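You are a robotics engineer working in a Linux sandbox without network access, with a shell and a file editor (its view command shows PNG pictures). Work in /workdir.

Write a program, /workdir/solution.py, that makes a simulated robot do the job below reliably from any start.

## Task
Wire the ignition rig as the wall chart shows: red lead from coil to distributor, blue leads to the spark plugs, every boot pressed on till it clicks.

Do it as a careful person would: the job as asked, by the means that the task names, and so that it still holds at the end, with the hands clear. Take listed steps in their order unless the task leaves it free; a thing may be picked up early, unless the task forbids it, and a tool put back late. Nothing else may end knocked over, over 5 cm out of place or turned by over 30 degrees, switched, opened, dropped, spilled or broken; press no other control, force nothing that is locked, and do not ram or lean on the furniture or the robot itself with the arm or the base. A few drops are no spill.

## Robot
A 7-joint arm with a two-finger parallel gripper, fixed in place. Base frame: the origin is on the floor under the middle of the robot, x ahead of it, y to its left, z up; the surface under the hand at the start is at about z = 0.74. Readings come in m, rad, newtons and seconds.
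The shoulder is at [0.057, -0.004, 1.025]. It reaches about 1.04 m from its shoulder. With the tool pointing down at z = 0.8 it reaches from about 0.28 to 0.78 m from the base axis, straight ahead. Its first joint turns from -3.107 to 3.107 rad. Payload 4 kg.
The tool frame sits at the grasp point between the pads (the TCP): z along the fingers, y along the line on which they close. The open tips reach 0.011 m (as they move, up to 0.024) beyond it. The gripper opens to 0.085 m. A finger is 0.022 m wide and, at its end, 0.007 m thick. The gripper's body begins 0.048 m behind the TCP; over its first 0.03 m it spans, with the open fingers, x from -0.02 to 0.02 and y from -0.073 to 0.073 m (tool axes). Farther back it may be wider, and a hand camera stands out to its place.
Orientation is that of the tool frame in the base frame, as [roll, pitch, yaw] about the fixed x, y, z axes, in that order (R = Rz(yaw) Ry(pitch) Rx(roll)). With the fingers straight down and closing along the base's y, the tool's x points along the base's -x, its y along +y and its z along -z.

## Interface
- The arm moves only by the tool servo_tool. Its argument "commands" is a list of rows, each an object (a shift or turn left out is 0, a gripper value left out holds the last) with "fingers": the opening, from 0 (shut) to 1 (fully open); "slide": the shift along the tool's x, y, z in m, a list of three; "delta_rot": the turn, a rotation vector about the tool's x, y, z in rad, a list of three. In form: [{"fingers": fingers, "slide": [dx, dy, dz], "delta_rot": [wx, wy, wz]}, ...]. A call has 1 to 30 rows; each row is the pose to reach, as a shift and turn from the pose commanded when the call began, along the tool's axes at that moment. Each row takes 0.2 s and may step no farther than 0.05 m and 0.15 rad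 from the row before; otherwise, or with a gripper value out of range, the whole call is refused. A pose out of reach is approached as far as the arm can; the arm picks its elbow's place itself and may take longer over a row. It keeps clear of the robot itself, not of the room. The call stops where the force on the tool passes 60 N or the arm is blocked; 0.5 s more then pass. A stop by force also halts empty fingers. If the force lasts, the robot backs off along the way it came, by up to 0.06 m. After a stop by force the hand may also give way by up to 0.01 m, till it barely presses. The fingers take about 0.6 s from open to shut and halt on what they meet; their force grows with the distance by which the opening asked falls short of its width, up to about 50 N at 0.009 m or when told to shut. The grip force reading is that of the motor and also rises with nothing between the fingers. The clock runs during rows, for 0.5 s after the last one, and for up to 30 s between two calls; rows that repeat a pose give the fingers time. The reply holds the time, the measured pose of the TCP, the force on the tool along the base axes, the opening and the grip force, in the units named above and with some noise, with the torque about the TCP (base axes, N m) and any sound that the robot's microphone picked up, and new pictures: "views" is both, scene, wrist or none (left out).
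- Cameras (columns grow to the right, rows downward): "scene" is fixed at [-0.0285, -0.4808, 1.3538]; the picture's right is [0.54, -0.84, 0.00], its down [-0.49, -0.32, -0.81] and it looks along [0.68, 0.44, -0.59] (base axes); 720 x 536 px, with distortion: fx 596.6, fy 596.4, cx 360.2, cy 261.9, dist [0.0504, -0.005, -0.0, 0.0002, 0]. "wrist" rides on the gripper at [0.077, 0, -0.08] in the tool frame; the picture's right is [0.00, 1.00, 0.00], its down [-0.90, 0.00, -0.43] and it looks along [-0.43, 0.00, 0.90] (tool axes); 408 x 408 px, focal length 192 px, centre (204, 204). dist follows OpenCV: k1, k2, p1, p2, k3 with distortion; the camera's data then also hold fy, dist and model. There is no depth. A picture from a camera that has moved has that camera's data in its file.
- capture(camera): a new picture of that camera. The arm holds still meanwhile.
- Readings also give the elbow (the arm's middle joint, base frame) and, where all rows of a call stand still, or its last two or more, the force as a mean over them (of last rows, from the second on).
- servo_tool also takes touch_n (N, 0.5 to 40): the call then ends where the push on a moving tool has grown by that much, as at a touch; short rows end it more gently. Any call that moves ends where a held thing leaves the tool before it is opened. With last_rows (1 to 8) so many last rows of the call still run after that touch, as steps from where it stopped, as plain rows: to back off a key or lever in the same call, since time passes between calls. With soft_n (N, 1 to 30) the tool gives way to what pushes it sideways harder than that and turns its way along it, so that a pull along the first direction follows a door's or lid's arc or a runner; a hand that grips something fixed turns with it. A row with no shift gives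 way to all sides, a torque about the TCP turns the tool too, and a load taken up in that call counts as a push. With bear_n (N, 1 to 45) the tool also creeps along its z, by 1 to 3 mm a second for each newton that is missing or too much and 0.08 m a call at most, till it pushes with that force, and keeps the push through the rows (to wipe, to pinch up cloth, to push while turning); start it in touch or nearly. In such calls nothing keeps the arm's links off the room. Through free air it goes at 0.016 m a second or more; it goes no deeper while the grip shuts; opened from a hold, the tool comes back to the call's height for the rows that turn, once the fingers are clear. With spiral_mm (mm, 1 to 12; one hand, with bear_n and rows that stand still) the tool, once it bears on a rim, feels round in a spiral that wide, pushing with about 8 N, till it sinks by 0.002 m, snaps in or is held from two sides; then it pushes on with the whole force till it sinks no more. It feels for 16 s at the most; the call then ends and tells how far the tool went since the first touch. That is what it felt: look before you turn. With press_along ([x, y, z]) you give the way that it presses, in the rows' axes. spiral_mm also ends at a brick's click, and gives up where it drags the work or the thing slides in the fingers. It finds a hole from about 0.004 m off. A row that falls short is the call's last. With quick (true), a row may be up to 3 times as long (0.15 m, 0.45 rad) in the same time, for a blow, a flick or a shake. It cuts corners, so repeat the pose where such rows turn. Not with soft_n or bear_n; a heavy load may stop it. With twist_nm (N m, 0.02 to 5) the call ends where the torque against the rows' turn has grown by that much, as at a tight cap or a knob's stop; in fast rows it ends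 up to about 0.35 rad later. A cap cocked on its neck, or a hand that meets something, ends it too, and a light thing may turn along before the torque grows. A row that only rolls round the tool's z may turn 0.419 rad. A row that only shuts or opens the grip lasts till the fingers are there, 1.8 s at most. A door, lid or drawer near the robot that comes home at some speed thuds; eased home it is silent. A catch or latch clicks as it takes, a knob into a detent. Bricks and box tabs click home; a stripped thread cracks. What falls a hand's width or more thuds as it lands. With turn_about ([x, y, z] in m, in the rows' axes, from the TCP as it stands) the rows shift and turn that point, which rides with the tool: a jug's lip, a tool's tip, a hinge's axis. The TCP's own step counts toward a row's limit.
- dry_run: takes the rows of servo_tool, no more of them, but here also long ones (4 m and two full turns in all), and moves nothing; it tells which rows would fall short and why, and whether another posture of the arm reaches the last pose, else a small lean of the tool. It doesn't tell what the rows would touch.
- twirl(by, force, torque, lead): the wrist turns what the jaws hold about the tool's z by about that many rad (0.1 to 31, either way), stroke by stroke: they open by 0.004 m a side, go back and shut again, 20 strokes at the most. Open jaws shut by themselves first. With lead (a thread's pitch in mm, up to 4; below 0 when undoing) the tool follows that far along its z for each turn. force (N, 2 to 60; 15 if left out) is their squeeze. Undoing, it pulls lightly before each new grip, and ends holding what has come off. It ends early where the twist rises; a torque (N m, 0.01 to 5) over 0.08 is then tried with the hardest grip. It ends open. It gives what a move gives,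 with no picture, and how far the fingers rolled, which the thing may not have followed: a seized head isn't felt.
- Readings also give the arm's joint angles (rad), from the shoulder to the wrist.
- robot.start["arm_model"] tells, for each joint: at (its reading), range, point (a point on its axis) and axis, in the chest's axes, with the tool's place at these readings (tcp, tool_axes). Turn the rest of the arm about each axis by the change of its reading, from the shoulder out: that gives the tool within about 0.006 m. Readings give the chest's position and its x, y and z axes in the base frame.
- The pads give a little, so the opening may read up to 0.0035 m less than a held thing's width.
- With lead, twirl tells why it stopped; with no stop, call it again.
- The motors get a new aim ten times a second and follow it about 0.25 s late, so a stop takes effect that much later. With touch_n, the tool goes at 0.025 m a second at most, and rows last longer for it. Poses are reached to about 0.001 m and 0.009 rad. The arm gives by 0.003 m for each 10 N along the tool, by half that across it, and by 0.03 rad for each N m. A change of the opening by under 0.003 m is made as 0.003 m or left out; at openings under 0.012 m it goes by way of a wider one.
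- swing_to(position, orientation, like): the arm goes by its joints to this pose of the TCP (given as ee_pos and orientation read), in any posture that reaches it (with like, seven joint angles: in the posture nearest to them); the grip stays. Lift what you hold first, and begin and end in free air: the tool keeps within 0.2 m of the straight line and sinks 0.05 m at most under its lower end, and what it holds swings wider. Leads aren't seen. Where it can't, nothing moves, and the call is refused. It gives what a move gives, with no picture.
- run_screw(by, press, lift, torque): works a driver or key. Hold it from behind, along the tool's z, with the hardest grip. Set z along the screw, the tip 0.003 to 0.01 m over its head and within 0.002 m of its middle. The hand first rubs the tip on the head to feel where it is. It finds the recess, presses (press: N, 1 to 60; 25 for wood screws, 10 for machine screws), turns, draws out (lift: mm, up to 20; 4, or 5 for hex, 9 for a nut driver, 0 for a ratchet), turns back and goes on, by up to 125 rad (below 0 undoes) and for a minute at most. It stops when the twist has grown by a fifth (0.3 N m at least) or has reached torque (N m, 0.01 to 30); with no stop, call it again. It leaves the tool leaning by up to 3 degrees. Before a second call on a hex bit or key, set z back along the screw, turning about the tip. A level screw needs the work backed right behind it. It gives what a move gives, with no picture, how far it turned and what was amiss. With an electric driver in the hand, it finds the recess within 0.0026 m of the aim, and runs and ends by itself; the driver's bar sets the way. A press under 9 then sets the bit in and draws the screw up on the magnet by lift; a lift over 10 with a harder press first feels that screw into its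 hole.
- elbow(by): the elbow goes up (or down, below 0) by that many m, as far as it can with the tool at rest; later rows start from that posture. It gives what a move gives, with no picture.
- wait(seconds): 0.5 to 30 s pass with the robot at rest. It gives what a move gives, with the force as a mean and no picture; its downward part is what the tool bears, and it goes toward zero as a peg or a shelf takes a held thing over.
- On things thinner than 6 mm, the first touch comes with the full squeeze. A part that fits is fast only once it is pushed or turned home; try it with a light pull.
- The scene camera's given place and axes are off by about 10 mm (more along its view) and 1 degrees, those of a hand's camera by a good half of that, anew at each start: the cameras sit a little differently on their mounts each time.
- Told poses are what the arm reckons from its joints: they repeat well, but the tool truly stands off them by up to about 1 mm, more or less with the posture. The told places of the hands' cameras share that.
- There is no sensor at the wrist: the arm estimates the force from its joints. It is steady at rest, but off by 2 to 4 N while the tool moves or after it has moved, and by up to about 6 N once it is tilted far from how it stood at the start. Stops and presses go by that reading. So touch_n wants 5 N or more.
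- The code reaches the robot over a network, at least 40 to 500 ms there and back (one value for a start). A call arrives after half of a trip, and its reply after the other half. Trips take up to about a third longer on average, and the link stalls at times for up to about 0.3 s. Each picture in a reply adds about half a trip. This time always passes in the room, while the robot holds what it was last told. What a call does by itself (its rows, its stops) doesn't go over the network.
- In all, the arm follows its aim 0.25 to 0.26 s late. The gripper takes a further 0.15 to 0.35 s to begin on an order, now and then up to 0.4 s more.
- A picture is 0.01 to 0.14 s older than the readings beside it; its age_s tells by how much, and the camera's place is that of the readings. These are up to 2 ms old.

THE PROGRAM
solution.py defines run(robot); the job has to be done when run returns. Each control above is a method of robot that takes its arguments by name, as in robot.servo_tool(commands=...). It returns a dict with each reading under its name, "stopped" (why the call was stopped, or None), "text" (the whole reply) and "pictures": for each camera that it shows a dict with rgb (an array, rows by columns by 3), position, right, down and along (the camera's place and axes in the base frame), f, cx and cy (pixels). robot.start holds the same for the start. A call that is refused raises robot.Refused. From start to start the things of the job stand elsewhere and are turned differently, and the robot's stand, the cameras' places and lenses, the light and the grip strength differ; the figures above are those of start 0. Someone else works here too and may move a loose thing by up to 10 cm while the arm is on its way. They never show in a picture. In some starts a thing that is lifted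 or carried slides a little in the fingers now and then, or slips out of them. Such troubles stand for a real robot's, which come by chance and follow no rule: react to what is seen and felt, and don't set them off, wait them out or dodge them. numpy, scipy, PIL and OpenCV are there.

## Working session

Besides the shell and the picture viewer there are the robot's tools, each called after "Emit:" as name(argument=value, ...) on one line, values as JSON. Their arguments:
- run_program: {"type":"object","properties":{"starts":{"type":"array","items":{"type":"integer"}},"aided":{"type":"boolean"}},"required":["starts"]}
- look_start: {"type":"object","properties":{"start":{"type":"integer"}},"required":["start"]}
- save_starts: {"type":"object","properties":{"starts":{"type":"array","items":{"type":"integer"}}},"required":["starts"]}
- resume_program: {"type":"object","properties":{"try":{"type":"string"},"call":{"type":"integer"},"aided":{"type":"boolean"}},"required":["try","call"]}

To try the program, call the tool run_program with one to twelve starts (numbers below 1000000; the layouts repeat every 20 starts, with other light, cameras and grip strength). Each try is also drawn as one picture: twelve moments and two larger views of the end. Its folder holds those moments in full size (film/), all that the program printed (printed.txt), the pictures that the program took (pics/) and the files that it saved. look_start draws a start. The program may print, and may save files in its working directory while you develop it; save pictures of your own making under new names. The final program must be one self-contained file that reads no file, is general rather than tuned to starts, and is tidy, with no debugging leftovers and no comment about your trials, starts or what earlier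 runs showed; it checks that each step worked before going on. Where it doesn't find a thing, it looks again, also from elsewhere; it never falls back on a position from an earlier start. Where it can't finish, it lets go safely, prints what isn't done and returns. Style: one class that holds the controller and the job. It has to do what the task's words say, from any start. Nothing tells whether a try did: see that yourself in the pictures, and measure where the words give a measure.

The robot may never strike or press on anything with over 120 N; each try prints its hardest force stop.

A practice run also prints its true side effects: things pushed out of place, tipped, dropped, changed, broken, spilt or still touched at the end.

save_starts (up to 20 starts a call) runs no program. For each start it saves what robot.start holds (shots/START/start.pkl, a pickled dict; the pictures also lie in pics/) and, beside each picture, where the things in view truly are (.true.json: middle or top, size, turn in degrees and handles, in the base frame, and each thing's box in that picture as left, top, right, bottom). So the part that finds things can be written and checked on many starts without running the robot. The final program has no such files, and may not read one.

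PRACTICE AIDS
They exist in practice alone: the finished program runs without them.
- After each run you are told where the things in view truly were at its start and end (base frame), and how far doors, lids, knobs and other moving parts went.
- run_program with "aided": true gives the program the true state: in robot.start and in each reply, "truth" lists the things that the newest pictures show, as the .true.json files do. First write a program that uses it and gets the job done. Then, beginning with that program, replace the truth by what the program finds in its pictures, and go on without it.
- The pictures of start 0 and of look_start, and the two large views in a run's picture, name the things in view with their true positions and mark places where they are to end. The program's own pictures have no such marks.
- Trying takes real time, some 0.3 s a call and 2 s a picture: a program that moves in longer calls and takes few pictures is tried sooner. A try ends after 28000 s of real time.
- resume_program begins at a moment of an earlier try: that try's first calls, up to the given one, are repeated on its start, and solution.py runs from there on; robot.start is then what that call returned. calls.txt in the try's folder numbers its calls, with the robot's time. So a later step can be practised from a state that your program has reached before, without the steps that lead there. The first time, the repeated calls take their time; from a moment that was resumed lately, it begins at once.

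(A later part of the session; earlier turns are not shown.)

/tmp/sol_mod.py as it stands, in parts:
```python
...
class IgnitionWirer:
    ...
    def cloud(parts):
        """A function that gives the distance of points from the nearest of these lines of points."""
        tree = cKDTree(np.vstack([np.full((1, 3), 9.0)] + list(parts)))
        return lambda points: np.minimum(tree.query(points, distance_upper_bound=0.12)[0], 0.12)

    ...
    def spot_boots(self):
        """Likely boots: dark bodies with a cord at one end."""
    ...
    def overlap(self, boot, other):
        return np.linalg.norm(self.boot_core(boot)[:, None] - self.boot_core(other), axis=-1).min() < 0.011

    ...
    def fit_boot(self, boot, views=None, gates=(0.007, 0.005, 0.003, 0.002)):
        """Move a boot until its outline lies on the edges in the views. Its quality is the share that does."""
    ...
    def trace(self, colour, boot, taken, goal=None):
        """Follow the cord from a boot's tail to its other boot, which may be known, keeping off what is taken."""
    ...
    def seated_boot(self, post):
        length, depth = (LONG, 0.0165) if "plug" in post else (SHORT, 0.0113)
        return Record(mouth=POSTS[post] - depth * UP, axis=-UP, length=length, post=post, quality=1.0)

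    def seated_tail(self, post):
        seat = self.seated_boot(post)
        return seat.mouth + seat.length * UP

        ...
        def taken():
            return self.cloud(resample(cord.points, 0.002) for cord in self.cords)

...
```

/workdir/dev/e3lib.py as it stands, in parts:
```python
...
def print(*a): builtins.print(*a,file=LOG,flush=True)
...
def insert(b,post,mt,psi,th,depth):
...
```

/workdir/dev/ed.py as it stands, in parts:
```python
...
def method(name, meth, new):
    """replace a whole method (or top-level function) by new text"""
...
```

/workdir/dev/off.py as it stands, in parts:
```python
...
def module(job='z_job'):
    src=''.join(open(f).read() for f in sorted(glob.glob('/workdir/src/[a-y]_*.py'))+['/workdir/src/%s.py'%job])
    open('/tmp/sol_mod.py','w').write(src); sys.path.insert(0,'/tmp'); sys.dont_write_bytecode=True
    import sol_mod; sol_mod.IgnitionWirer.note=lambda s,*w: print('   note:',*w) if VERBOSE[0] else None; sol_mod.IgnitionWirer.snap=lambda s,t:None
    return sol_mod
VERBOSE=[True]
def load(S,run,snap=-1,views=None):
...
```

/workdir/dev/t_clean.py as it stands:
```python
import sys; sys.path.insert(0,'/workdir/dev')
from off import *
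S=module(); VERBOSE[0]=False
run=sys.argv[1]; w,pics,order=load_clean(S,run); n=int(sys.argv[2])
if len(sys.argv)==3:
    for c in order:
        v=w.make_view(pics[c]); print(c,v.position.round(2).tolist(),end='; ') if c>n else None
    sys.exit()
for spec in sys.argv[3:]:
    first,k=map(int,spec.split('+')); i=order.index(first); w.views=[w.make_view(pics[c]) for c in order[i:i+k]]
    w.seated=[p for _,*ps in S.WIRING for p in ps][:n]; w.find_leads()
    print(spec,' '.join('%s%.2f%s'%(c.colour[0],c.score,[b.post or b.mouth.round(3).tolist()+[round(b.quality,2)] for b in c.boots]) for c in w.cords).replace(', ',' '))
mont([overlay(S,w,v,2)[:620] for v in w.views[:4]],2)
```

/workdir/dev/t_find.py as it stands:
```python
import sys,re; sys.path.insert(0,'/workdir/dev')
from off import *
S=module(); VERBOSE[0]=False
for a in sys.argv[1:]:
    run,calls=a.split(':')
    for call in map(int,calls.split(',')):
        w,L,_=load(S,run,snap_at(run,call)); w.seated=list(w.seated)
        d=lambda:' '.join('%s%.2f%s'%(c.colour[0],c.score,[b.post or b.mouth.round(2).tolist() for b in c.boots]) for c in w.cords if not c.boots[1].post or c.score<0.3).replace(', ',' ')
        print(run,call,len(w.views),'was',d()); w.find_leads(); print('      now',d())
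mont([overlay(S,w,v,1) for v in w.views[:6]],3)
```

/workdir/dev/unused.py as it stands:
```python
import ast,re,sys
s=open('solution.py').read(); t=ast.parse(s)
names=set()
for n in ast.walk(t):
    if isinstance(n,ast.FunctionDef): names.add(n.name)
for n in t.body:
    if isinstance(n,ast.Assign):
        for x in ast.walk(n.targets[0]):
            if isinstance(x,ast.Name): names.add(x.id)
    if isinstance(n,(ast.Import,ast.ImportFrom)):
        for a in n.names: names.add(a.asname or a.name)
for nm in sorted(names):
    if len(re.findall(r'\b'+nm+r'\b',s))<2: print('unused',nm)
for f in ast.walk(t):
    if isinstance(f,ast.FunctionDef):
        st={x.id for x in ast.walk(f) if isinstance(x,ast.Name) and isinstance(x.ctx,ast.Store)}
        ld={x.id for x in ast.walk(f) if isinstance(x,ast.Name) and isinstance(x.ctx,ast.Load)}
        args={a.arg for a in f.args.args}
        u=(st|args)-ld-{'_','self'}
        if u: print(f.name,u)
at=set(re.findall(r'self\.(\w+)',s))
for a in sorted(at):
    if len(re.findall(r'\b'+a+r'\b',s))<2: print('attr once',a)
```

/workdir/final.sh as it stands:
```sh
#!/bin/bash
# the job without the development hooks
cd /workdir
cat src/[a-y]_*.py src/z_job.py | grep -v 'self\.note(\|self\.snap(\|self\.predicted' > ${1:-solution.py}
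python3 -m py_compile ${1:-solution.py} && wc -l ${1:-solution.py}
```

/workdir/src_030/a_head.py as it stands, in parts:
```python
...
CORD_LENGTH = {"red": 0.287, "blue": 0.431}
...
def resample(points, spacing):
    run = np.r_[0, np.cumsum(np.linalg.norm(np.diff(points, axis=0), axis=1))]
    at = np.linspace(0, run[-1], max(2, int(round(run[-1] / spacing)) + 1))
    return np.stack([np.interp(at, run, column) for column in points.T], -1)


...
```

```bash
cd /workdir && cat > /tmp/t_back.py <<'EOF'
import sys,re,os; sys.path.insert(0,'/workdir/dev')
from off import *
import sol_loader
EOF
cat > dev/t_back.py <<'EOF'
import sys,re,os; sys.path.insert(0,'/workdir/dev')
from off import *
S=module() if sys.argv[1]=='0' else (time.sleep(3) or module()); VERBOSE[0]=False
for run in sys.argv[2:]:
    L=pickle.load(open('/workdir/runs/%s/log.pkl'%run,'rb'))
    idx=[i for i,s in enumerate(L['snaps']) if s.get('tag',s.get('name'))=='survey' and len(s['seated']) in (3,5,7)]
    del L
    for i in idx:
        w,L,_=load(S,run,i); w.seated=list(w.seated); del L
        w.cords=[]; taken=lambda: w.cloud(S.resample(c.points,0.002) for c in w.cords)
        seeds=w.spot_boots()
        anchors=[(c,[w.seated_boot(p) for p in ps if p in w.seated]) for c,*ps in S.WIRING]
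        for c,e in sorted(anchors,key=lambda a:-len(a[1])):
            if len(e)==2: w.cords.append(w.trace(c,e[0],taken(),e[1]))
            elif e:
                f=w.trace(c,e[0],taken()); far=w.fit_boot(f.boots[1]); out=[]; done=[]
                for col,b in sorted(seeds,key=lambda s:-s[1].quality):
                    if col==c and b.length==far.length and np.linalg.norm(b.mouth-e[0].mouth)<S.CORD_LENGTH[c]+b.length and not any(w.overlap(b,o) for o in done+[w.seated_boot(p) for p in w.seated]):
                        done.append(b); t=w.trace(c,b,taken(),e[0])
                        out.append('%s%.2f/q%.2f/%dmm'%('SAME' if w.overlap(b,far) else 'other',t.score,b.quality,1000*np.linalg.norm(t.points[-1]-w.seated_tail(e[0].post))))
                print(run,i,len(w.seated),'fwd %.2f q%.2f'%(f.score,far.quality),*out,flush=True)
EOF
python - <<'EOF'
import pickle,sys
sys.path.insert(0,'/workdir/dev')
from off import *
S=module()
L=pickle.load(open('/workdir/runs/023_start61/log.pkl','rb')); print(L['snaps'][3].keys())
EOF
cat src/debug.py; grep -n "CORD_LENGTH =" src/a_head.py
```

```text
dict_keys(['tag', 'call', 'views', 'place', 'mount', 'front', 'wall', 'seated', 'more', 'model', 'gap', 'reply'])


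# ---- development hooks ----
import pickle as _pk, time as _tm, traceback as _tb
np.set_printoptions(suppress=True, precision=4, linewidth=220, legacy="1.25")
_LOG = open('log.txt', 'w'); _SNAP = []; _PICS = []
def _note(self, *w): print('[%d t=%.0f cpu=%.0f]' % (self._n, self.reply['time_s'], _tm.process_time()), *w, file=_LOG, flush=True)
IgnitionWirer.note = _note; IgnitionWirer._n = 0
class _Spy:
    def __init__(s, r): s.r = r; s.start = r.start; s.Refused = r.Refused; s.w = None; s.calls = []
    def __getattr__(s, name):
        def f(**k):
            IgnitionWirer._n += 1
            rep = getattr(s.r, name)(**k)
            for c, p in rep.get('pictures', {}).items(): p['call'] = IgnitionWirer._n; _PICS.append((c, {a: b for a, b in p.items() if a != 'rgb'}))
            s.calls.append((name, {a: b for a, b in k.items() if a != 'commands'}, len(k.get('commands', [])), {a: b for a, b in rep.items() if a not in ('pictures', 'text')}))
            odd = {a: b for a, b in rep.items() if a == 'heard' or 'reach' in a or (a == 'stopped' and b and 'sank' not in b)}
            if odd and name != 'elbow' and list(odd) != ['heard']: s.w.note('   !', name, odd, rep.get('contact_force'))
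            return rep
        return f
def _NOVIEW(self): return {id(b.views): [] for c in self.cords for b in c.boots if hasattr(b, 'views')} | {id(b.views): [] for b in self.boots if hasattr(b, 'views')}
def _snap(self, tag):
    import copy
    _SNAP.append(dict(tag=tag, call=self._n, views=[v.picture.get('call', 0) for v in self.views], place=self.place.copy(), mount=self.mount.copy(), front=self.front, wall=self.wall,
        seated=list(self.seated), more=dict(gains=getattr(self,'gains',None), guesses=list(self.guesses), tried=list(self.tried), detours=self.detours), model=copy.deepcopy((self.cords, self.boots), _NOVIEW(self)), gap=self.gap, reply={a: b for a, b in self.reply.items() if a != 'pictures'}))
IgnitionWirer.snap = _snap
def run(robot):
    spy = _Spy(robot); w = spy.w = IgnitionWirer(spy)
    try: w.work()
    except Exception: w.note(_tb.format_exc()); print('CRASH')
    finally:
        w.snap('end')
        _pk.dump(dict(start=robot.start, snaps=_SNAP, pics=_PICS, calls=spy.calls), open('log.pkl', 'wb'))
def _wrap(name):
    f = getattr(IgnitionWirer, name)
    def g(self, *a, **k):
        try: return f(self, *a, **k)
        finally:
            if _SCENE: self.robot.capture(camera='scene'); self.note('scene after', name)
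    setattr(IgnitionWirer, name, g)
_SCENE = False
for _name in ('take', 'carry', 'press_on', 'let_go'): _wrap(_name)
42:CORD_LENGTH = {"red": 0.287, "blue": 0.431}
```

```bash
cd /workdir && (timeout 560 python dev/t_back.py 0 023_start61 023_start62 023_start63 023_start64 023_start67 023_start71 023_start72 023_start78 > /tmp/b0.txt 2>&1 & timeout 560 python dev/t_back.py 1 018_start40 018_start41 018_start42 018_start46 018_start49 018_start53 018_start55 018_start58 026_start110 > /tmp/b1.txt 2>&1; wait); cat /tmp/b0.txt /tmp/b1.txt | cut -c5-200
```

```text
start61 6 3 fwd 0.51 q0.69 other-2.73/q0.80/81mm other-1.75/q0.74/75mm other-0.99/q0.73/11mm SAME0.47/q0.68/6mm
start61 10 5 fwd 0.39 q0.09 other-1.90/q0.76/167mm other-0.62/q0.75/35mm other-1.61/q0.38/59mm
start61 11 5 fwd 0.44 q0.44 other-1.89/q0.82/168mm other-0.54/q0.79/4mm
start61 17 7 fwd 0.70 q0.45 other-0.88/q0.63/129mm SAME-3.07/q0.63/119mm
start62 20 3 fwd 0.51 q0.23 other-1.69/q0.93/77mm other-1.54/q0.84/217mm other-0.31/q0.64/159mm
start62 21 3 fwd 0.49 q0.27 other-0.95/q0.93/7mm other-1.48/q0.84/141mm other-0.23/q0.66/28mm
start62 22 3 fwd 0.45 q-0.83 other-0.28/q0.81/167mm other-2.29/q0.76/181mm other-1.62/q0.71/131mm other0.48/q0.46/9mm
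start62 23 3 fwd 0.45 q-0.83 other-0.30/q0.80/166mm other-2.34/q0.77/182mm other-1.73/q0.67/150mm other0.48/q0.41/9mm
start62 25 3 fwd 0.52 q0.53 other-2.24/q0.91/165mm other-0.30/q0.76/161mm other-1.65/q0.65/225mm SAME0.47/q0.54/7mm
start62 26 3 fwd 0.52 q0.48 other-2.19/q0.86/162mm other-0.31/q0.76/160mm other-1.63/q0.63/221mm SAME0.48/q0.48/6mm
start62 27 3 fwd 0.60 q0.35 other-0.21/q0.80/163mm other-1.39/q0.78/80mm other-0.83/q0.66/10mm SAME0.54/q0.34/6mm
start62 28 3 fwd 0.59 q0.30 other-2.28/q0.70/167mm other-0.23/q0.68/160mm other-1.61/q0.66/223mm
start62 30 3 fwd 0.56 q0.36 other-1.47/q0.87/84mm other-0.27/q0.82/151mm other-1.50/q0.66/109mm SAME0.54/q0.36/6mm
start62 31 3 fwd 0.56 q0.36 other-2.33/q0.87/156mm other-1.89/q0.73/268mm other-1.63/q0.66/226mm SAME0.52/q0.36/6mm
start62 32 3 fwd 0.54 q0.39 other-2.29/q0.94/156mm other-1.62/q0.85/123mm other-0.21/q0.84/147mm SAME0.49/q0.41/8mm
start62 33 3 fwd 0.54 q0.28 other-2.32/q0.89/163mm other-1.61/q0.82/225mm other-0.28/q0.70/149mm
start62 35 3 fwd 0.56 q0.63 other-2.15/q0.88/162mm other-0.25/q0.85/137mm other-0.27/q0.75/5mm SAME0.50/q0.63/4mm
start62 36 3 fwd 0.56 q0.60 other-2.21/q0.88/161mm other-0.26/q0.75/9mm other-0.13/q0.73/134mm SAME0.51/q0.60/3mm
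start62 37 3 fwd 0.51 q0.52 other-2.07/q0.84/142mm other-0.17/q0.81/19mm other-1.55/q0.69/132mm SAME0.45/q0.52/5mm
start62 38 3 fwd 0.51 q0.50 other-2.31/q0.84/173mm other-0.29/q0.72/91mm other-1.58/q0.69/227mm SAME0.45/q0.50/5mm
start62 42 5 fwd 0.59 q0.84 other-0.25/q0.88/151mm SAME0.55/q0.85/9mm other-0.90/q0.82/153mm
start62 48 7 fwd 0.50 q-0.03 other-0.33/q0.69/24mm
start62 49 7 fwd 0.53 q0.17 other-0.38/q0.52/21mm other-2.55/q0.32/46mm
start62 50 7 fwd 0.57 q0.10 other-0.89/q0.61/129mm
start62 51 7 fwd 0.57 q0.30 other-0.90/q0.61/130mm
start62 53 7 fwd 0.48 q-0.02 other-1.17/q0.91/85mm other0.42/q0.33/3mm
start62 54 7 fwd 0.46 q-0.15 other-1.17/q0.91/85mm SAME0.41/q0.41/12mm
start62 55 7 fwd 0.51 q0.35 other-0.31/q0.63/5mm SAME0.47/q0.35/4mm
start63 11 3 fwd 0.62 q0.80 other-0.68/q0.83/75mm other-5.16/q0.82/318mm SAME0.58/q0.80/2mm other-3.26/q0.51/153mm
start63 15 5 fwd 0.48 q0.46 other-3.81/q0.88/152mm other-2.19/q0.76/158mm SAME0.43/q0.46/6mm
start63 19 7 fwd 0.67 q0.50 other-3.87/q0.78/177mm SAME0.62/q0.50/4mm
start64 11 3 fwd 0.49 q0.48 other-4.14/q0.72/257mm other-1.84/q0.59/254mm SAME0.45/q0.49/3mm
start64 12 3 fwd 0.49 q0.48 other-4.14/q0.72/260mm other-0.61/q0.59/14mm SAME0.45/q0.49/3mm
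start64 16 5 fwd 0.46 q0.58 other0.06/q0.61/5mm
start64 20 7 fwd 0.62 q0.28 other-1.01/q0.76/80mm SAME0.59/q0.40/10mm
start67 8 3 fwd 0.67 q0.41 other-1.99/q0.90/105mm SAME-4.88/q0.44/184mm
start67 13 5 fwd 0.60 q0.64 SAME0.55/q0.59/4mm other-1.36/q0.44/182mm
start67 16 5 fwd 0.53 q0.71 other-1.29/q0.81/84mm SAME0.50/q0.71/5mm
start67 20 7 fwd 0.44 q0.48 other-1.36/q0.82/171mm SAME0.39/q0.48/1mm
start71 11 3 fwd 0.56 q0.50 SAME0.54/q0.50/4mm other-3.11/q0.50/158mm
start71 15 5 fwd 0.58 q0.49 other-3.41/q0.62/191mm SAME0.54/q0.49/5mm other-1.30/q0.47/149mm
start71 19 7 fwd 0.62 q0.67 SAME0.58/q0.67/7mm other-0.99/q0.50/58mm
start71 20 7 fwd 0.64 q0.70 SAME0.57/q0.70/7mm other-0.92/q0.43/62mm
start71 21 7 fwd 0.74 q0.75 SAME0.67/q0.75/4mm other-0.72/q0.49/57mm
start71 22 7 fwd 0.72 q0.74 SAME0.64/q0.74/2mm other-0.73/q0.48/15mm
start72 8 3 fwd 0.56 q0.67 other-0.30/q0.75/57mm other-1.45/q0.62/13mm SAME0.52/q0.56/7mm other-2.99/q0.52/145mm other-0.34/q0.33/59mm
start72 12 5 fwd 0.59 q0.28 other-1.83/q0.75/113mm other-0.81/q0.72/34mm
start72 15 5 fwd 0.46 q0.07 other-1.49/q0.71/220mm other-1.82/q0.67/189mm
start72 16 5 fwd 0.50 q0.30 other-1.47/q0.71/227mm other-1.81/q0.67/196mm
start72 25 7 fwd 0.65 q0.36 SAME0.63/q0.36/4mm
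start78 13 3 fwd 0.71 q0.37 other-1.61/q0.90/140mm other-2.31/q0.90/146mm other0.56/q0.60/26mm other-2.52/q0.42/142mm SAME0.64/q0.39/2mm
start78 15 3 fwd 0.72 q0.68 other-2.93/q0.91/154mm other-3.57/q0.91/192mm other0.56/q0.74/28mm SAME0.66/q0.68/5mm
start78 17 3 fwd 0.73 q0.61 other-3.45/q0.92/179mm other-2.89/q0.84/143mm other-0.32/q0.67/27mm SAME0.68/q0.62/6mm
start78 19 3 fwd 0.70 q0.49 other-3.57/q0.91/211mm other-3.11/q0.88/207mm
start78 21 3 fwd 0.65 q0.34 other-2.64/q0.89/167mm other-2.91/q0.60/180mm
start78 23 3 fwd 0.69 q0.87 other-3.45/q0.88/182mm SAME0.65/q0.87/3mm other-2.77/q0.82/149mm
start78 27 5 fwd 0.70 q0.53 other-1.62/q0.85/117mm other-0.91/q0.85/31mm SAME0.66/q0.54/12mm
start78 35 7 fwd 0.54 q0.45 other-0.80/q0.87/116mm SAME0.52/q0.45/9mm
start40 6 3 fwd 0.53 q0.58 other-0.84/q0.91/83mm other-1.40/q0.91/100mm other-1.69/q0.61/275mm SAME0.47/q0.59/4mm other-0.72/q0.33/9mm
start40 10 5 fwd 0.68 q0.68 other-0.01/q0.88/86mm other-0.33/q0.84/132mm SAME-1.23/q0.74/92mm
start40 14 7 fwd 0.65 q0.48 other-1.13/q0.75/88mm SAME0.60/q0.49/6mm
start41 14 3 fwd 0.67 q0.85 SAME0.61/q0.86/5mm other-13.62/q0.79/556mm
start41 18 5 fwd 0.52 q-0.19 other-1.18/q0.85/127mm
start41 19 5 fwd 0.54 q-0.04 other-1.19/q0.77/126mm
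start41 20 5 fwd 0.42 q-0.56 other-0.65/q0.86/115mm
start41 21 5 fwd 0.49 q-0.11 other-0.62/q0.79/35mm
start41 24 5 fwd 0.53 q-0.57 other-1.81/q0.86/127mm
start41 25 5 fwd 0.55 q-0.00 other-1.16/q0.79/46mm
start41 26 5 fwd 0.42 q-0.53 other-0.63/q0.82/40mm other-1.26/q0.34/46mm
start41 27 5 fwd 0.50 q-0.06 other-0.67/q0.79/62mm
start41 29 5 fwd 0.52 q-0.18 other-0.62/q0.77/51mm
start41 30 5 fwd 0.54 q0.09 other-1.86/q0.76/233mm
start41 31 5 fwd 0.60 q-0.34 other-0.35/q0.77/92mm
start41 32 5 fwd 0.60 q-0.00 other-0.41/q0.74/95mm
start41 34 5 fwd 0.32 q-0.19 other-0.79/q0.86/46mm other-2.74/q0.35/114mm
start41 35 5 fwd 0.43 q-0.46 other-1.12/q0.80/47mm
start41 36 5 fwd 0.23 q-0.18
start41 37 5 fwd 0.41 q-0.07
start41 40 5 fwd 0.50 q-0.48 other-0.89/q0.85/66mm
start41 41 5 fwd 0.53 q-0.47 other-0.94/q0.87/40mm
start41 42 5 fwd 0.45 q-0.55 other-1.69/q0.85/195mm
start41 43 5 fwd 0.49 q-0.24 other-1.63/q0.83/186mm
start41 46 5 fwd 0.53 q-0.04 other-1.16/q0.87/49mm
start41 47 5 fwd 0.55 q-0.04 other-0.97/q0.88/17mm
start41 48 5 fwd 0.43 q-0.34 other-1.91/q0.87/135mm
start41 49 5 fwd 0.52 q0.02 other-1.86/q0.87/233mm
start41 52 5 fwd 0.51 q-0.09 other-1.14/q0.84/82mm
start41 53 5 fwd 0.51 q-0.11 other-0.85/q0.85/26mm
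start41 54 5 fwd 0.54 q-0.54 other-1.68/q0.78/105mm
start41 55 5 fwd 0.56 q-0.30 other-1.68/q0.78/105mm
start41 58 5 fwd 0.56 q0.01 other-0.69/q0.73/33mm
start41 59 5 fwd 0.57 q-0.14 other-0.77/q0.73/31mm
start41 60 5 fwd 0.46 q-0.43 other-1.94/q0.68/123mm
start41 61 5 fwd 0.51 q-0.23 other-1.92/q0.75/120mm
start41 64 5 fwd 0.37 q-0.46 other-1.93/q0.84/169mm
start41 65 5 fwd 0.46 q0.07 other-1.90/q0.80/158mm
start41 66 5 fwd 0.52 q-0.31 other-1.84/q0.86/232mm
start41 67 5 fwd 0.54 q0.06 other-1.85/q0.81/119mm
start41 69 5 fwd 0.52 q-0.59 other-0.32/q0.81/11mm
start41 70 5 fwd 0.58 q-0.27 other-0.41/q0.76/11mm
start41 71 5 fwd 0.53 q-0.14 other-0.85/q0.90/47mm
start41 72 5 fwd 0.56 q-0.26 other-0.86/q0.90/95mm
start42 14 3 fwd 0.61 q0.58 other-1.59/q0.84/124mm other-1.66/q0.79/226mm other-2.24/q0.76/159mm SAME0.54/q0.58/7mm
start42 18 5 fwd 0.58 q0.51 other-1.43/q0.77/103mm other-0.25/q0.73/173mm SAME0.54/q0.51/5mm
start42 21 5 fwd 0.58 q0.31 other0.22/q0.83/24mm other-1.90/q0.73/101mm SAME0.56/q0.32/5mm
start42 27 7 fwd 0.55 q-0.57 other-0.33/q0.62/5mm
start42 28 7 fwd 0.58 q-0.22 other-0.69/q0.69/4mm
start42 29 7 fwd 0.60 q-0.05 other-1.77/q0.69/127mm
start42 30 7 fwd 0.59 q0.01 other-1.78/q0.69/123mm
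start42 32 7 fwd 0.63 q0.24 other-1.59/q0.47/152mm
start42 33 7 fwd 0.65 q0.40 other-0.86/q0.59/13mm SAME0.60/q0.40/2mm
start46 9 3 fwd 0.55 q0.48 other-2.06/q0.77/117mm other-2.57/q0.61/124mm SAME0.54/q0.47/4mm other-1.38/q0.47/119mm
start46 15 5 fwd 0.62 q0.51 other-0.78/q0.80/98mm other-3.60/q0.74/158mm SAME0.59/q0.50/4mm
start46 21 7 fwd 0.49 q0.39 SAME-2.72/q0.66/48mm
start49 9 3 fwd 0.55 q0.47 other-2.30/q0.93/153mm other-0.46/q0.91/3mm other-3.19/q0.83/140mm SAME0.53/q0.47/4mm
start49 13 5 fwd 0.52 q0.63 other-1.87/q0.92/139mm other-0.41/q0.91/7mm SAME0.48/q0.63/6mm
start49 19 7 fwd 0.68 q0.31 other-3.26/q0.65/147mm SAME0.64/q0.31/8mm
start53 8 3 fwd 0.58 q0.75 other-2.89/q0.76/116mm other-0.58/q0.74/101mm SAME0.55/q0.72/3mm other-3.11/q0.51/77mm
start53 12 5 fwd 0.58 q0.71 other-2.24/q0.82/68mm other-1.16/q0.82/159mm SAME0.54/q0.71/5mm
start53 16 7 fwd 0.67 q0.42 other-2.77/q0.76/162mm
start55 10 3 fwd 0.54 q0.61 other-2.58/q0.75/136mm other-3.39/q0.64/189mm SAME0.49/q0.61/6mm
start55 17 5 fwd 0.53 q0.47 other-2.79/q0.73/179mm other-1.12/q0.67/146mm SAME0.52/q0.48/4mm
start55 21 7 fwd 0.66 q0.51 SAME-2.67/q0.76/107mm other-0.97/q0.61/192mm
start58 18 3 fwd 0.55 q0.52 other-2.08/q0.74/51mm other-1.98/q0.67/38mm other-0.66/q0.59/4mm SAME0.49/q0.54/2mm
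start58 19 3 fwd 0.59 q0.53 other-2.48/q0.65/112mm other-3.10/q0.65/166mm other-0.94/q0.57/29mm SAME0.52/q0.53/2mm
start58 34 5 fwd 0.54 q0.45 other-0.94/q0.72/38mm SAME0.50/q0.50/3mm
start58 35 5 fwd 0.54 q0.45 other-0.95/q0.69/37mm SAME0.50/q0.50/3mm
start58 38 5 fwd 0.62 q0.50 SAME0.58/q0.49/6mm
start58 39 5 fwd 0.62 q0.52 SAME0.58/q0.53/6mm
start58 40 5 fwd 0.56 q0.58 other-1.15/q0.76/14mm SAME0.52/q0.55/1mm
start58 41 5 fwd 0.57 q0.60 other-1.06/q0.72/18mm SAME0.53/q0.55/1mm
start58 47 7 fwd 0.62 q0.45 other-0.78/q0.64/26mm SAME0.58/q0.51/5mm
start110 6 3 fwd 0.60 q0.68 SAME0.54/q0.68/4mm other-0.28/q0.47/10mm other0.14/q0.31/44mm
start110 7 3 fwd 0.58 q0.57 SAME0.56/q0.57/6mm other-0.35/q0.54/5mm
start110 11 5 fwd 0.61 q0.37 other0.16/q0.66/31mm other0.34/q0.40/43mm SAME0.59/q0.38/5mm
start110 17 7 fwd 0.54 q0.43 SAME0.51/q0.41/3mm other-0.14/q0.36/34mm
start110 18 7 fwd 0.51 q0.47 other-0.16/q0.39/23mm SAME0.45/q0.35/3mm
start110 19 7 fwd 0.48 q0.50 SAME0.46/q0.52/3mm other-0.78/q0.47/74mm
```

```bash
cd /workdir && cat > /tmp/e2.py <<'EOF'
import sys; sys.path.insert(0,'/workdir/dev')
from ed import *
method('d_leads','trace_back','''
    def trace_back(self, cord, seeds, taken):
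        """A half-wired lead as traced from a loose boot back to its post, where that fits the views about as well."""
        (seat, far), options = cord.boots, []
        for colour, boot in seeds:
            loose = not any(self.overlap(boot, self.seated_boot(post)) for post in self.seated)
            if loose and colour == cord.colour and boot.length == far.length:
                back = self.trace(colour, boot, taken, seat)
                if back.score > cord.score - 0.1:
                    options.append(Record(colour=colour, points=back.points[::-1], boots=[seat, boot], score=back.score))
        return max(options, key=lambda option: option.boots[1].quality, default=cord)
''')
EOF
python /tmp/e2.py && time python dev/t_clean.py 030_start130 9 474+6 493+6 513+6 534+6 560+6 579+6 627+6 655+6 673+6 700+6 609+6 | cut -c1-400; cp /tmp/m.png /tmp/m1.png; diff src_030/d_leads.py src/d_leads.py; python dev/t_find.py 023_start62:$(python - <<'EOF'
import pickle,sys
sys.path.insert(0,'/workdir/dev')
from off import *
S=module()
L=pickle.load(open('/workdir/runs/023_start62/log.pkl','rb')); print(','.join(str(L['snaps'][i]['call']) for i in (20,22,23,25,48,53,54,55)))
EOF
)
```

```text
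474+6 r0.52['coil' 'centre tower'] b0.53['tower 1' 'plug 1'] b0.50['tower 2' 'plug 2'] b0.53['tower 3' 'plug 3'] b0.41['tower 4' [0.091 0.05 0.759 0.65]]
493+6 r0.51['coil' 'centre tower'] b0.04['tower 1' 'plug 1'] b0.59['tower 2' 'plug 2'] b0.44['tower 3' 'plug 3'] b0.33['tower 4' [0.091 0.049 0.758 0.72]]
513+6 r0.50['coil' 'centre tower'] b0.58['tower 1' 'plug 1'] b0.43['tower 2' 'plug 2'] b0.48['tower 3' 'plug 3'] b0.49['tower 4' [0.091 0.049 0.758 0.85]]
534+6 r0.51['coil' 'centre tower'] b0.57['tower 1' 'plug 1'] b0.58['tower 2' 'plug 2'] b0.60['tower 3' 'plug 3'] b0.47['tower 4' [0.207 0.012 0.782 -0.17]]
560+6 r0.51['coil' 'centre tower'] b0.60['tower 1' 'plug 1'] b0.64['tower 2' 'plug 2'] b0.62['tower 3' 'plug 3'] b0.54['tower 4' [0.091 0.05 0.759 0.63]]
579+6 r0.40['coil' 'centre tower'] b0.57['tower 1' 'plug 1'] b0.59['tower 2' 'plug 2'] b0.61['tower 3' 'plug 3'] b0.48['tower 4' [0.091 0.05 0.759 0.71]]
627+6 r0.53['coil' 'centre tower'] b0.61['tower 1' 'plug 1'] b0.60['tower 2' 'plug 2'] b0.58['tower 3' 'plug 3'] b0.52['tower 4' [0.091 0.049 0.757 0.73]]
655+6 r0.44['coil' 'centre tower'] b0.63['tower 1' 'plug 1'] b0.57['tower 2' 'plug 2'] b0.62['tower 3' 'plug 3'] b0.47['tower 4' [0.091 0.049 0.76 0.62]]
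673+6 r0.43['coil' 'centre tower'] b0.55['tower 1' 'plug 1'] b0.51['tower 2' 'plug 2'] b0.58['tower 3' 'plug 3'] b0.53['tower 4' [0.091 0.049 0.759 0.77]]
700+6 r0.53['coil' 'centre tower'] b0.58['tower 1' 'plug 1'] b0.53['tower 2' 'plug 2'] b0.60['tower 3' 'plug 3'] b0.56['tower 4' [0.091 0.049 0.757 0.65]]
609+6 r0.49['coil' 'centre tower'] b0.39['tower 1' 'plug 1'] b0.52['tower 2' 'plug 2'] b0.53['tower 3' 'plug 3'] b0.52['tower 4' [0.091 0.049 0.758 0.69]]
252a253,263
>     def trace_back(self, cord, seeds, taken):
>         """A half-wired lead as traced from a loose boot back to its post, where that fits the views about as well."""
>         (seat, far), options = cord.boots, []
>         for colour, boot in seeds:
>             loose = not any(self.overlap(boot, self.seated_boot(post)) for post in self.seated)
>             if loose and colour == cord.colour and boot.length == far.length:
>                 back = self.trace(colour, boot, taken, seat)
>                 if back.score > cord.score - 0.1:
>                     options.append(Record(colour=colour, points=back.points[::-1], boots=[seat, boot], score=back.score))
>         return max(options, key=lambda option: option.boots[1].quality, default=cord)
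> 
255a267
>         seeds, traces = self.spot_boots(), []
262a275,276
>                 if cord.boots[0].post and cord.boots[1].quality < 0.25:
>                     cord = self.trace_back(cord, seeds, taken())
269,270d282
<         seeds = self.spot_boots()
<         traces = []
023_start62 261 6 was b0.51['tower 1' [0.0 -0.02 0.75]] b0.79[[0.25 0.11 0.75] [-0.25 0.14 0.75]] b0.79[[-0.33 0.17 0.75] [0.17 0.16 0.75]] b0.40[[-0.34 0.15 0.75] [-0.02 0.01 0.92]]
      now b0.51['tower 1' [0.0 -0.02 0.75]] b0.79[[0.25 0.11 0.75] [-0.25 0.14 0.75]] b0.79[[-0.33 0.17 0.75] [0.17 0.16 0.75]] b0.47[[-0.34 0.15 0.75] [0.06 -0.1 0.75]]
023_start62 278 6 was b0.45['tower 1' [0.27 -0.03 0.93]] b0.74[[0.17 0.16 0.75] [-0.33 0.17 0.75]] b0.71[[0.25 0.11 0.75] [-0.25 0.14 0.75]] b0.45[[-0.34 0.15 0.75] [-0.09 -0.03 0.85]]
      now b0.48['tower 1' [0.0 -0.02 0.75]] b0.74[[0.17 0.16 0.75] [-0.33 0.17 0.75]] b0.71[[0.25 0.11 0.75] [-0.25 0.14 0.75]] b0.45[[-0.34 0.15 0.75] [-0.1 -0.03 0.85]]
023_start62 282 8 was b0.45['tower 1' [0.27 -0.03 0.93]] b0.77[[0.17 0.16 0.75] [-0.33 0.17 0.75]] b0.74[[0.25 0.11 0.75] [-0.25 0.14 0.75]] b0.44[[-0.34 0.15 0.75] [-0.1 -0.03 0.86]]
      now b0.48['tower 1' [0.0 -0.02 0.75]] b0.77[[0.17 0.16 0.75] [-0.33 0.17 0.75]] b0.74[[0.25 0.11 0.75] [-0.25 0.14 0.75]] b0.44[[-0.34 0.15 0.75] [-0.1 -0.03 0.85]]
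023_start62 300 6 was b0.52['tower 1' [0.0 -0.02 0.75]] b0.77[[0.17 0.16 0.75] [-0.33 0.17 0.75]] b0.74[[0.25 0.11 0.75] [-0.25 0.14 0.75]] b0.42[[-0.34 0.15 0.75] [-0.08 -0.02 0.92]]
      now b0.52['tower 1' [0.0 -0.02 0.75]] b0.77[[0.17 0.16 0.75] [-0.33 0.17 0.75]] b0.74[[0.25 0.11 0.75] [-0.25 0.14 0.75]] b0.40[[-0.34 0.15 0.75] [-0.08 -0.03 0.92]]
023_start62 602 6 was b0.50['tower 3' [0.07 -0.18 0.64]] b0.76[[0.2 0.21 0.75] [-0.29 0.17 0.75]]
      now b0.50['tower 3' [0.07 -0.18 0.64]] b0.76[[0.2 0.21 0.75] [-0.29 0.17 0.75]]
023_start62 654 6 was b0.22['tower 1' 'plug 1'] b0.49['tower 3' [0.2 0.03 0.77]] b0.81[[0.2 0.21 0.75] [-0.29 0.17 0.75]]
      now b0.22['tower 1' 'plug 1'] b0.42['tower 3' [0.2 0.08 0.75]] b0.81[[0.2 0.21 0.75] [-0.29 0.17 0.75]]
023_start62 659 8 was b0.19['tower 1' 'plug 1'] b0.48['tower 3' [0.22 0.03 0.77]] b0.81[[0.2 0.21 0.75] [-0.29 0.17 0.75]]
      now b0.19['tower 1' 'plug 1'] b0.41['tower 3' [0.2 0.08 0.75]] b0.81[[0.2 0.21 0.75] [-0.29 0.17 0.75]]
023_start62 674 6 was b0.51['tower 3' [0.2 0.08 0.75]] b0.79[[0.2 0.21 0.75] [-0.29 0.17 0.75]]
      now b0.51['tower 3' [0.2 0.08 0.75]] b0.79[[0.2 0.21 0.75] [-0.29 0.17 0.75]]
real	0m43.386s
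user	0m46.189s
sys	0m0.529s
```

View /tmp/m1.png

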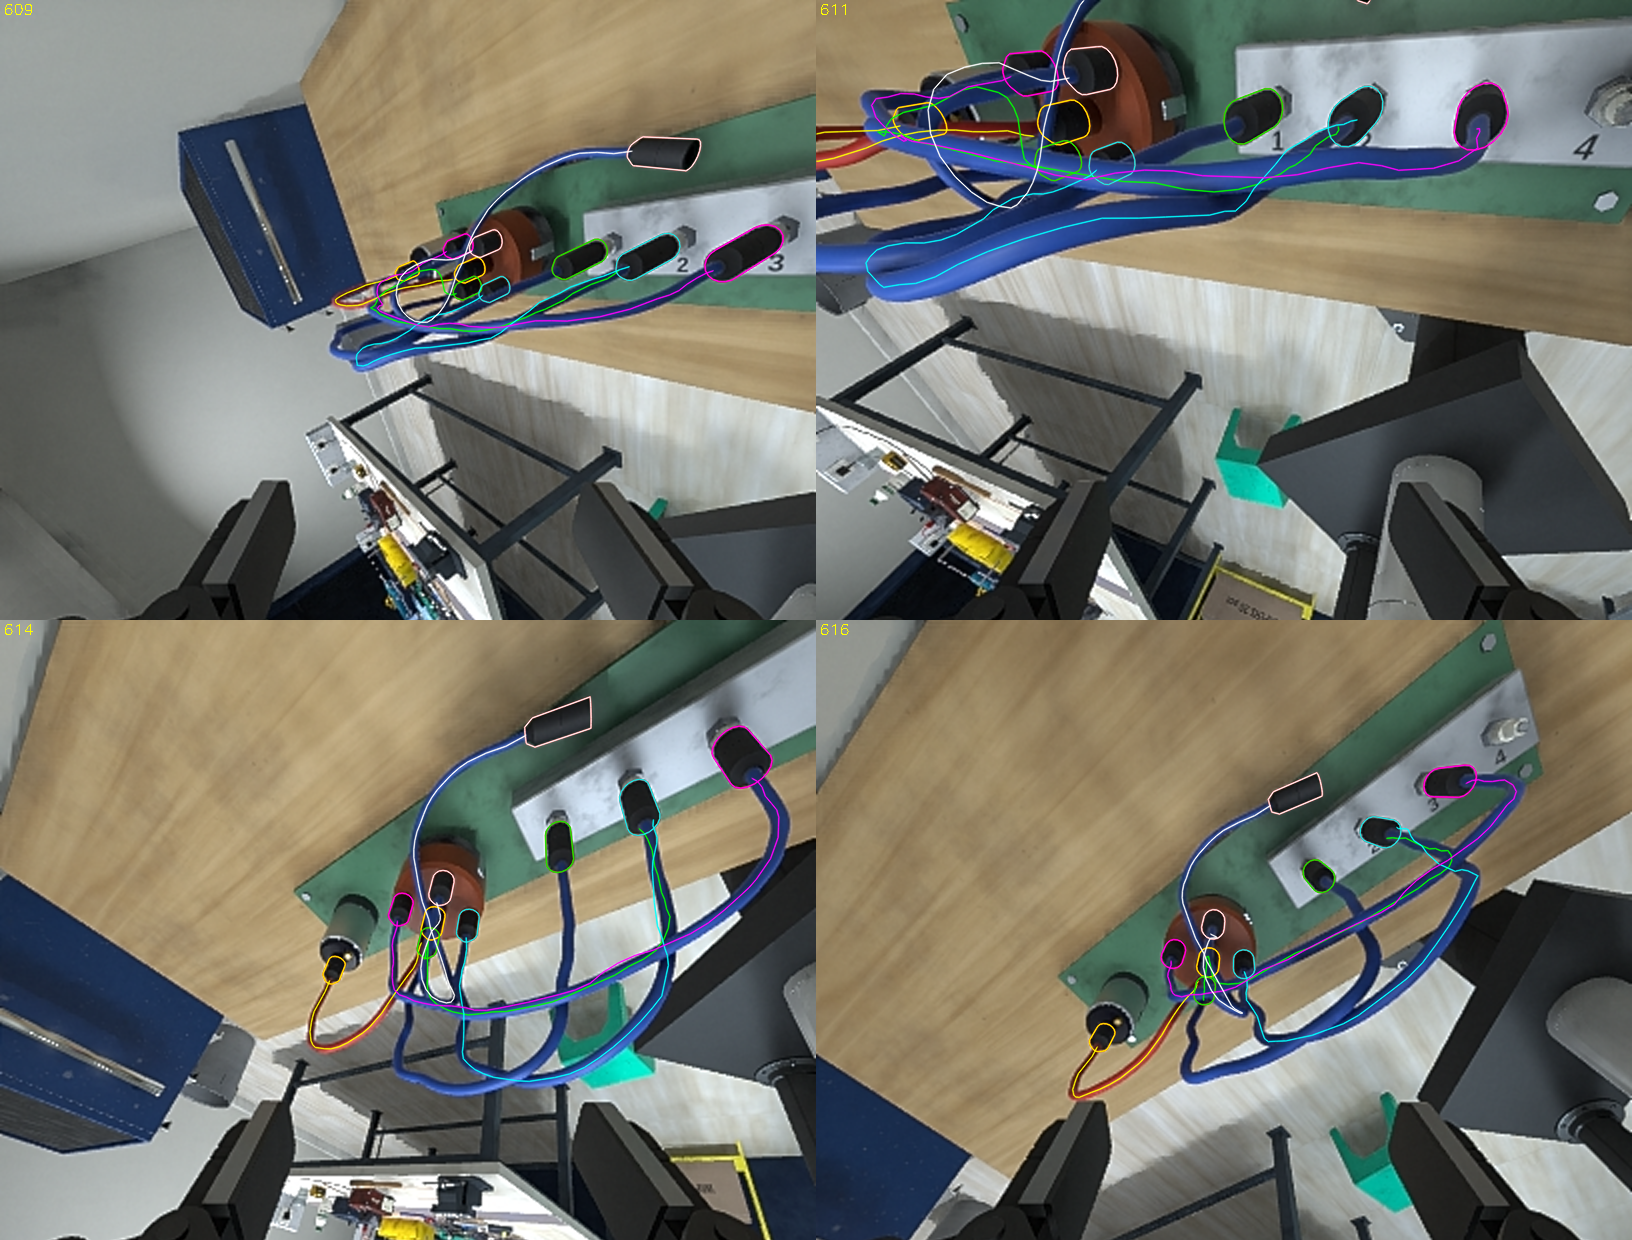

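```bash
cd /workdir && ./final.sh && python dev/unused.py; grep -n "note(\|snap(\|print(" solution.py; awk 'length>130' solution.py | wc -l; cp solution.py dev/solution_031.py; md5sum solution.py
```

```text
1653 solution.py
unused __init__
spot_rig {'count', 'found'}
1631:            print("Not done: the rig was not found, so no lead is wired.")
1649:        print(f"Not done ({reason}): no boot is home on {left}." if left else "Done: all ten boots have clicked on.")
0
03d55dc122148244a98e0a74e6b40e04  solution.py
```

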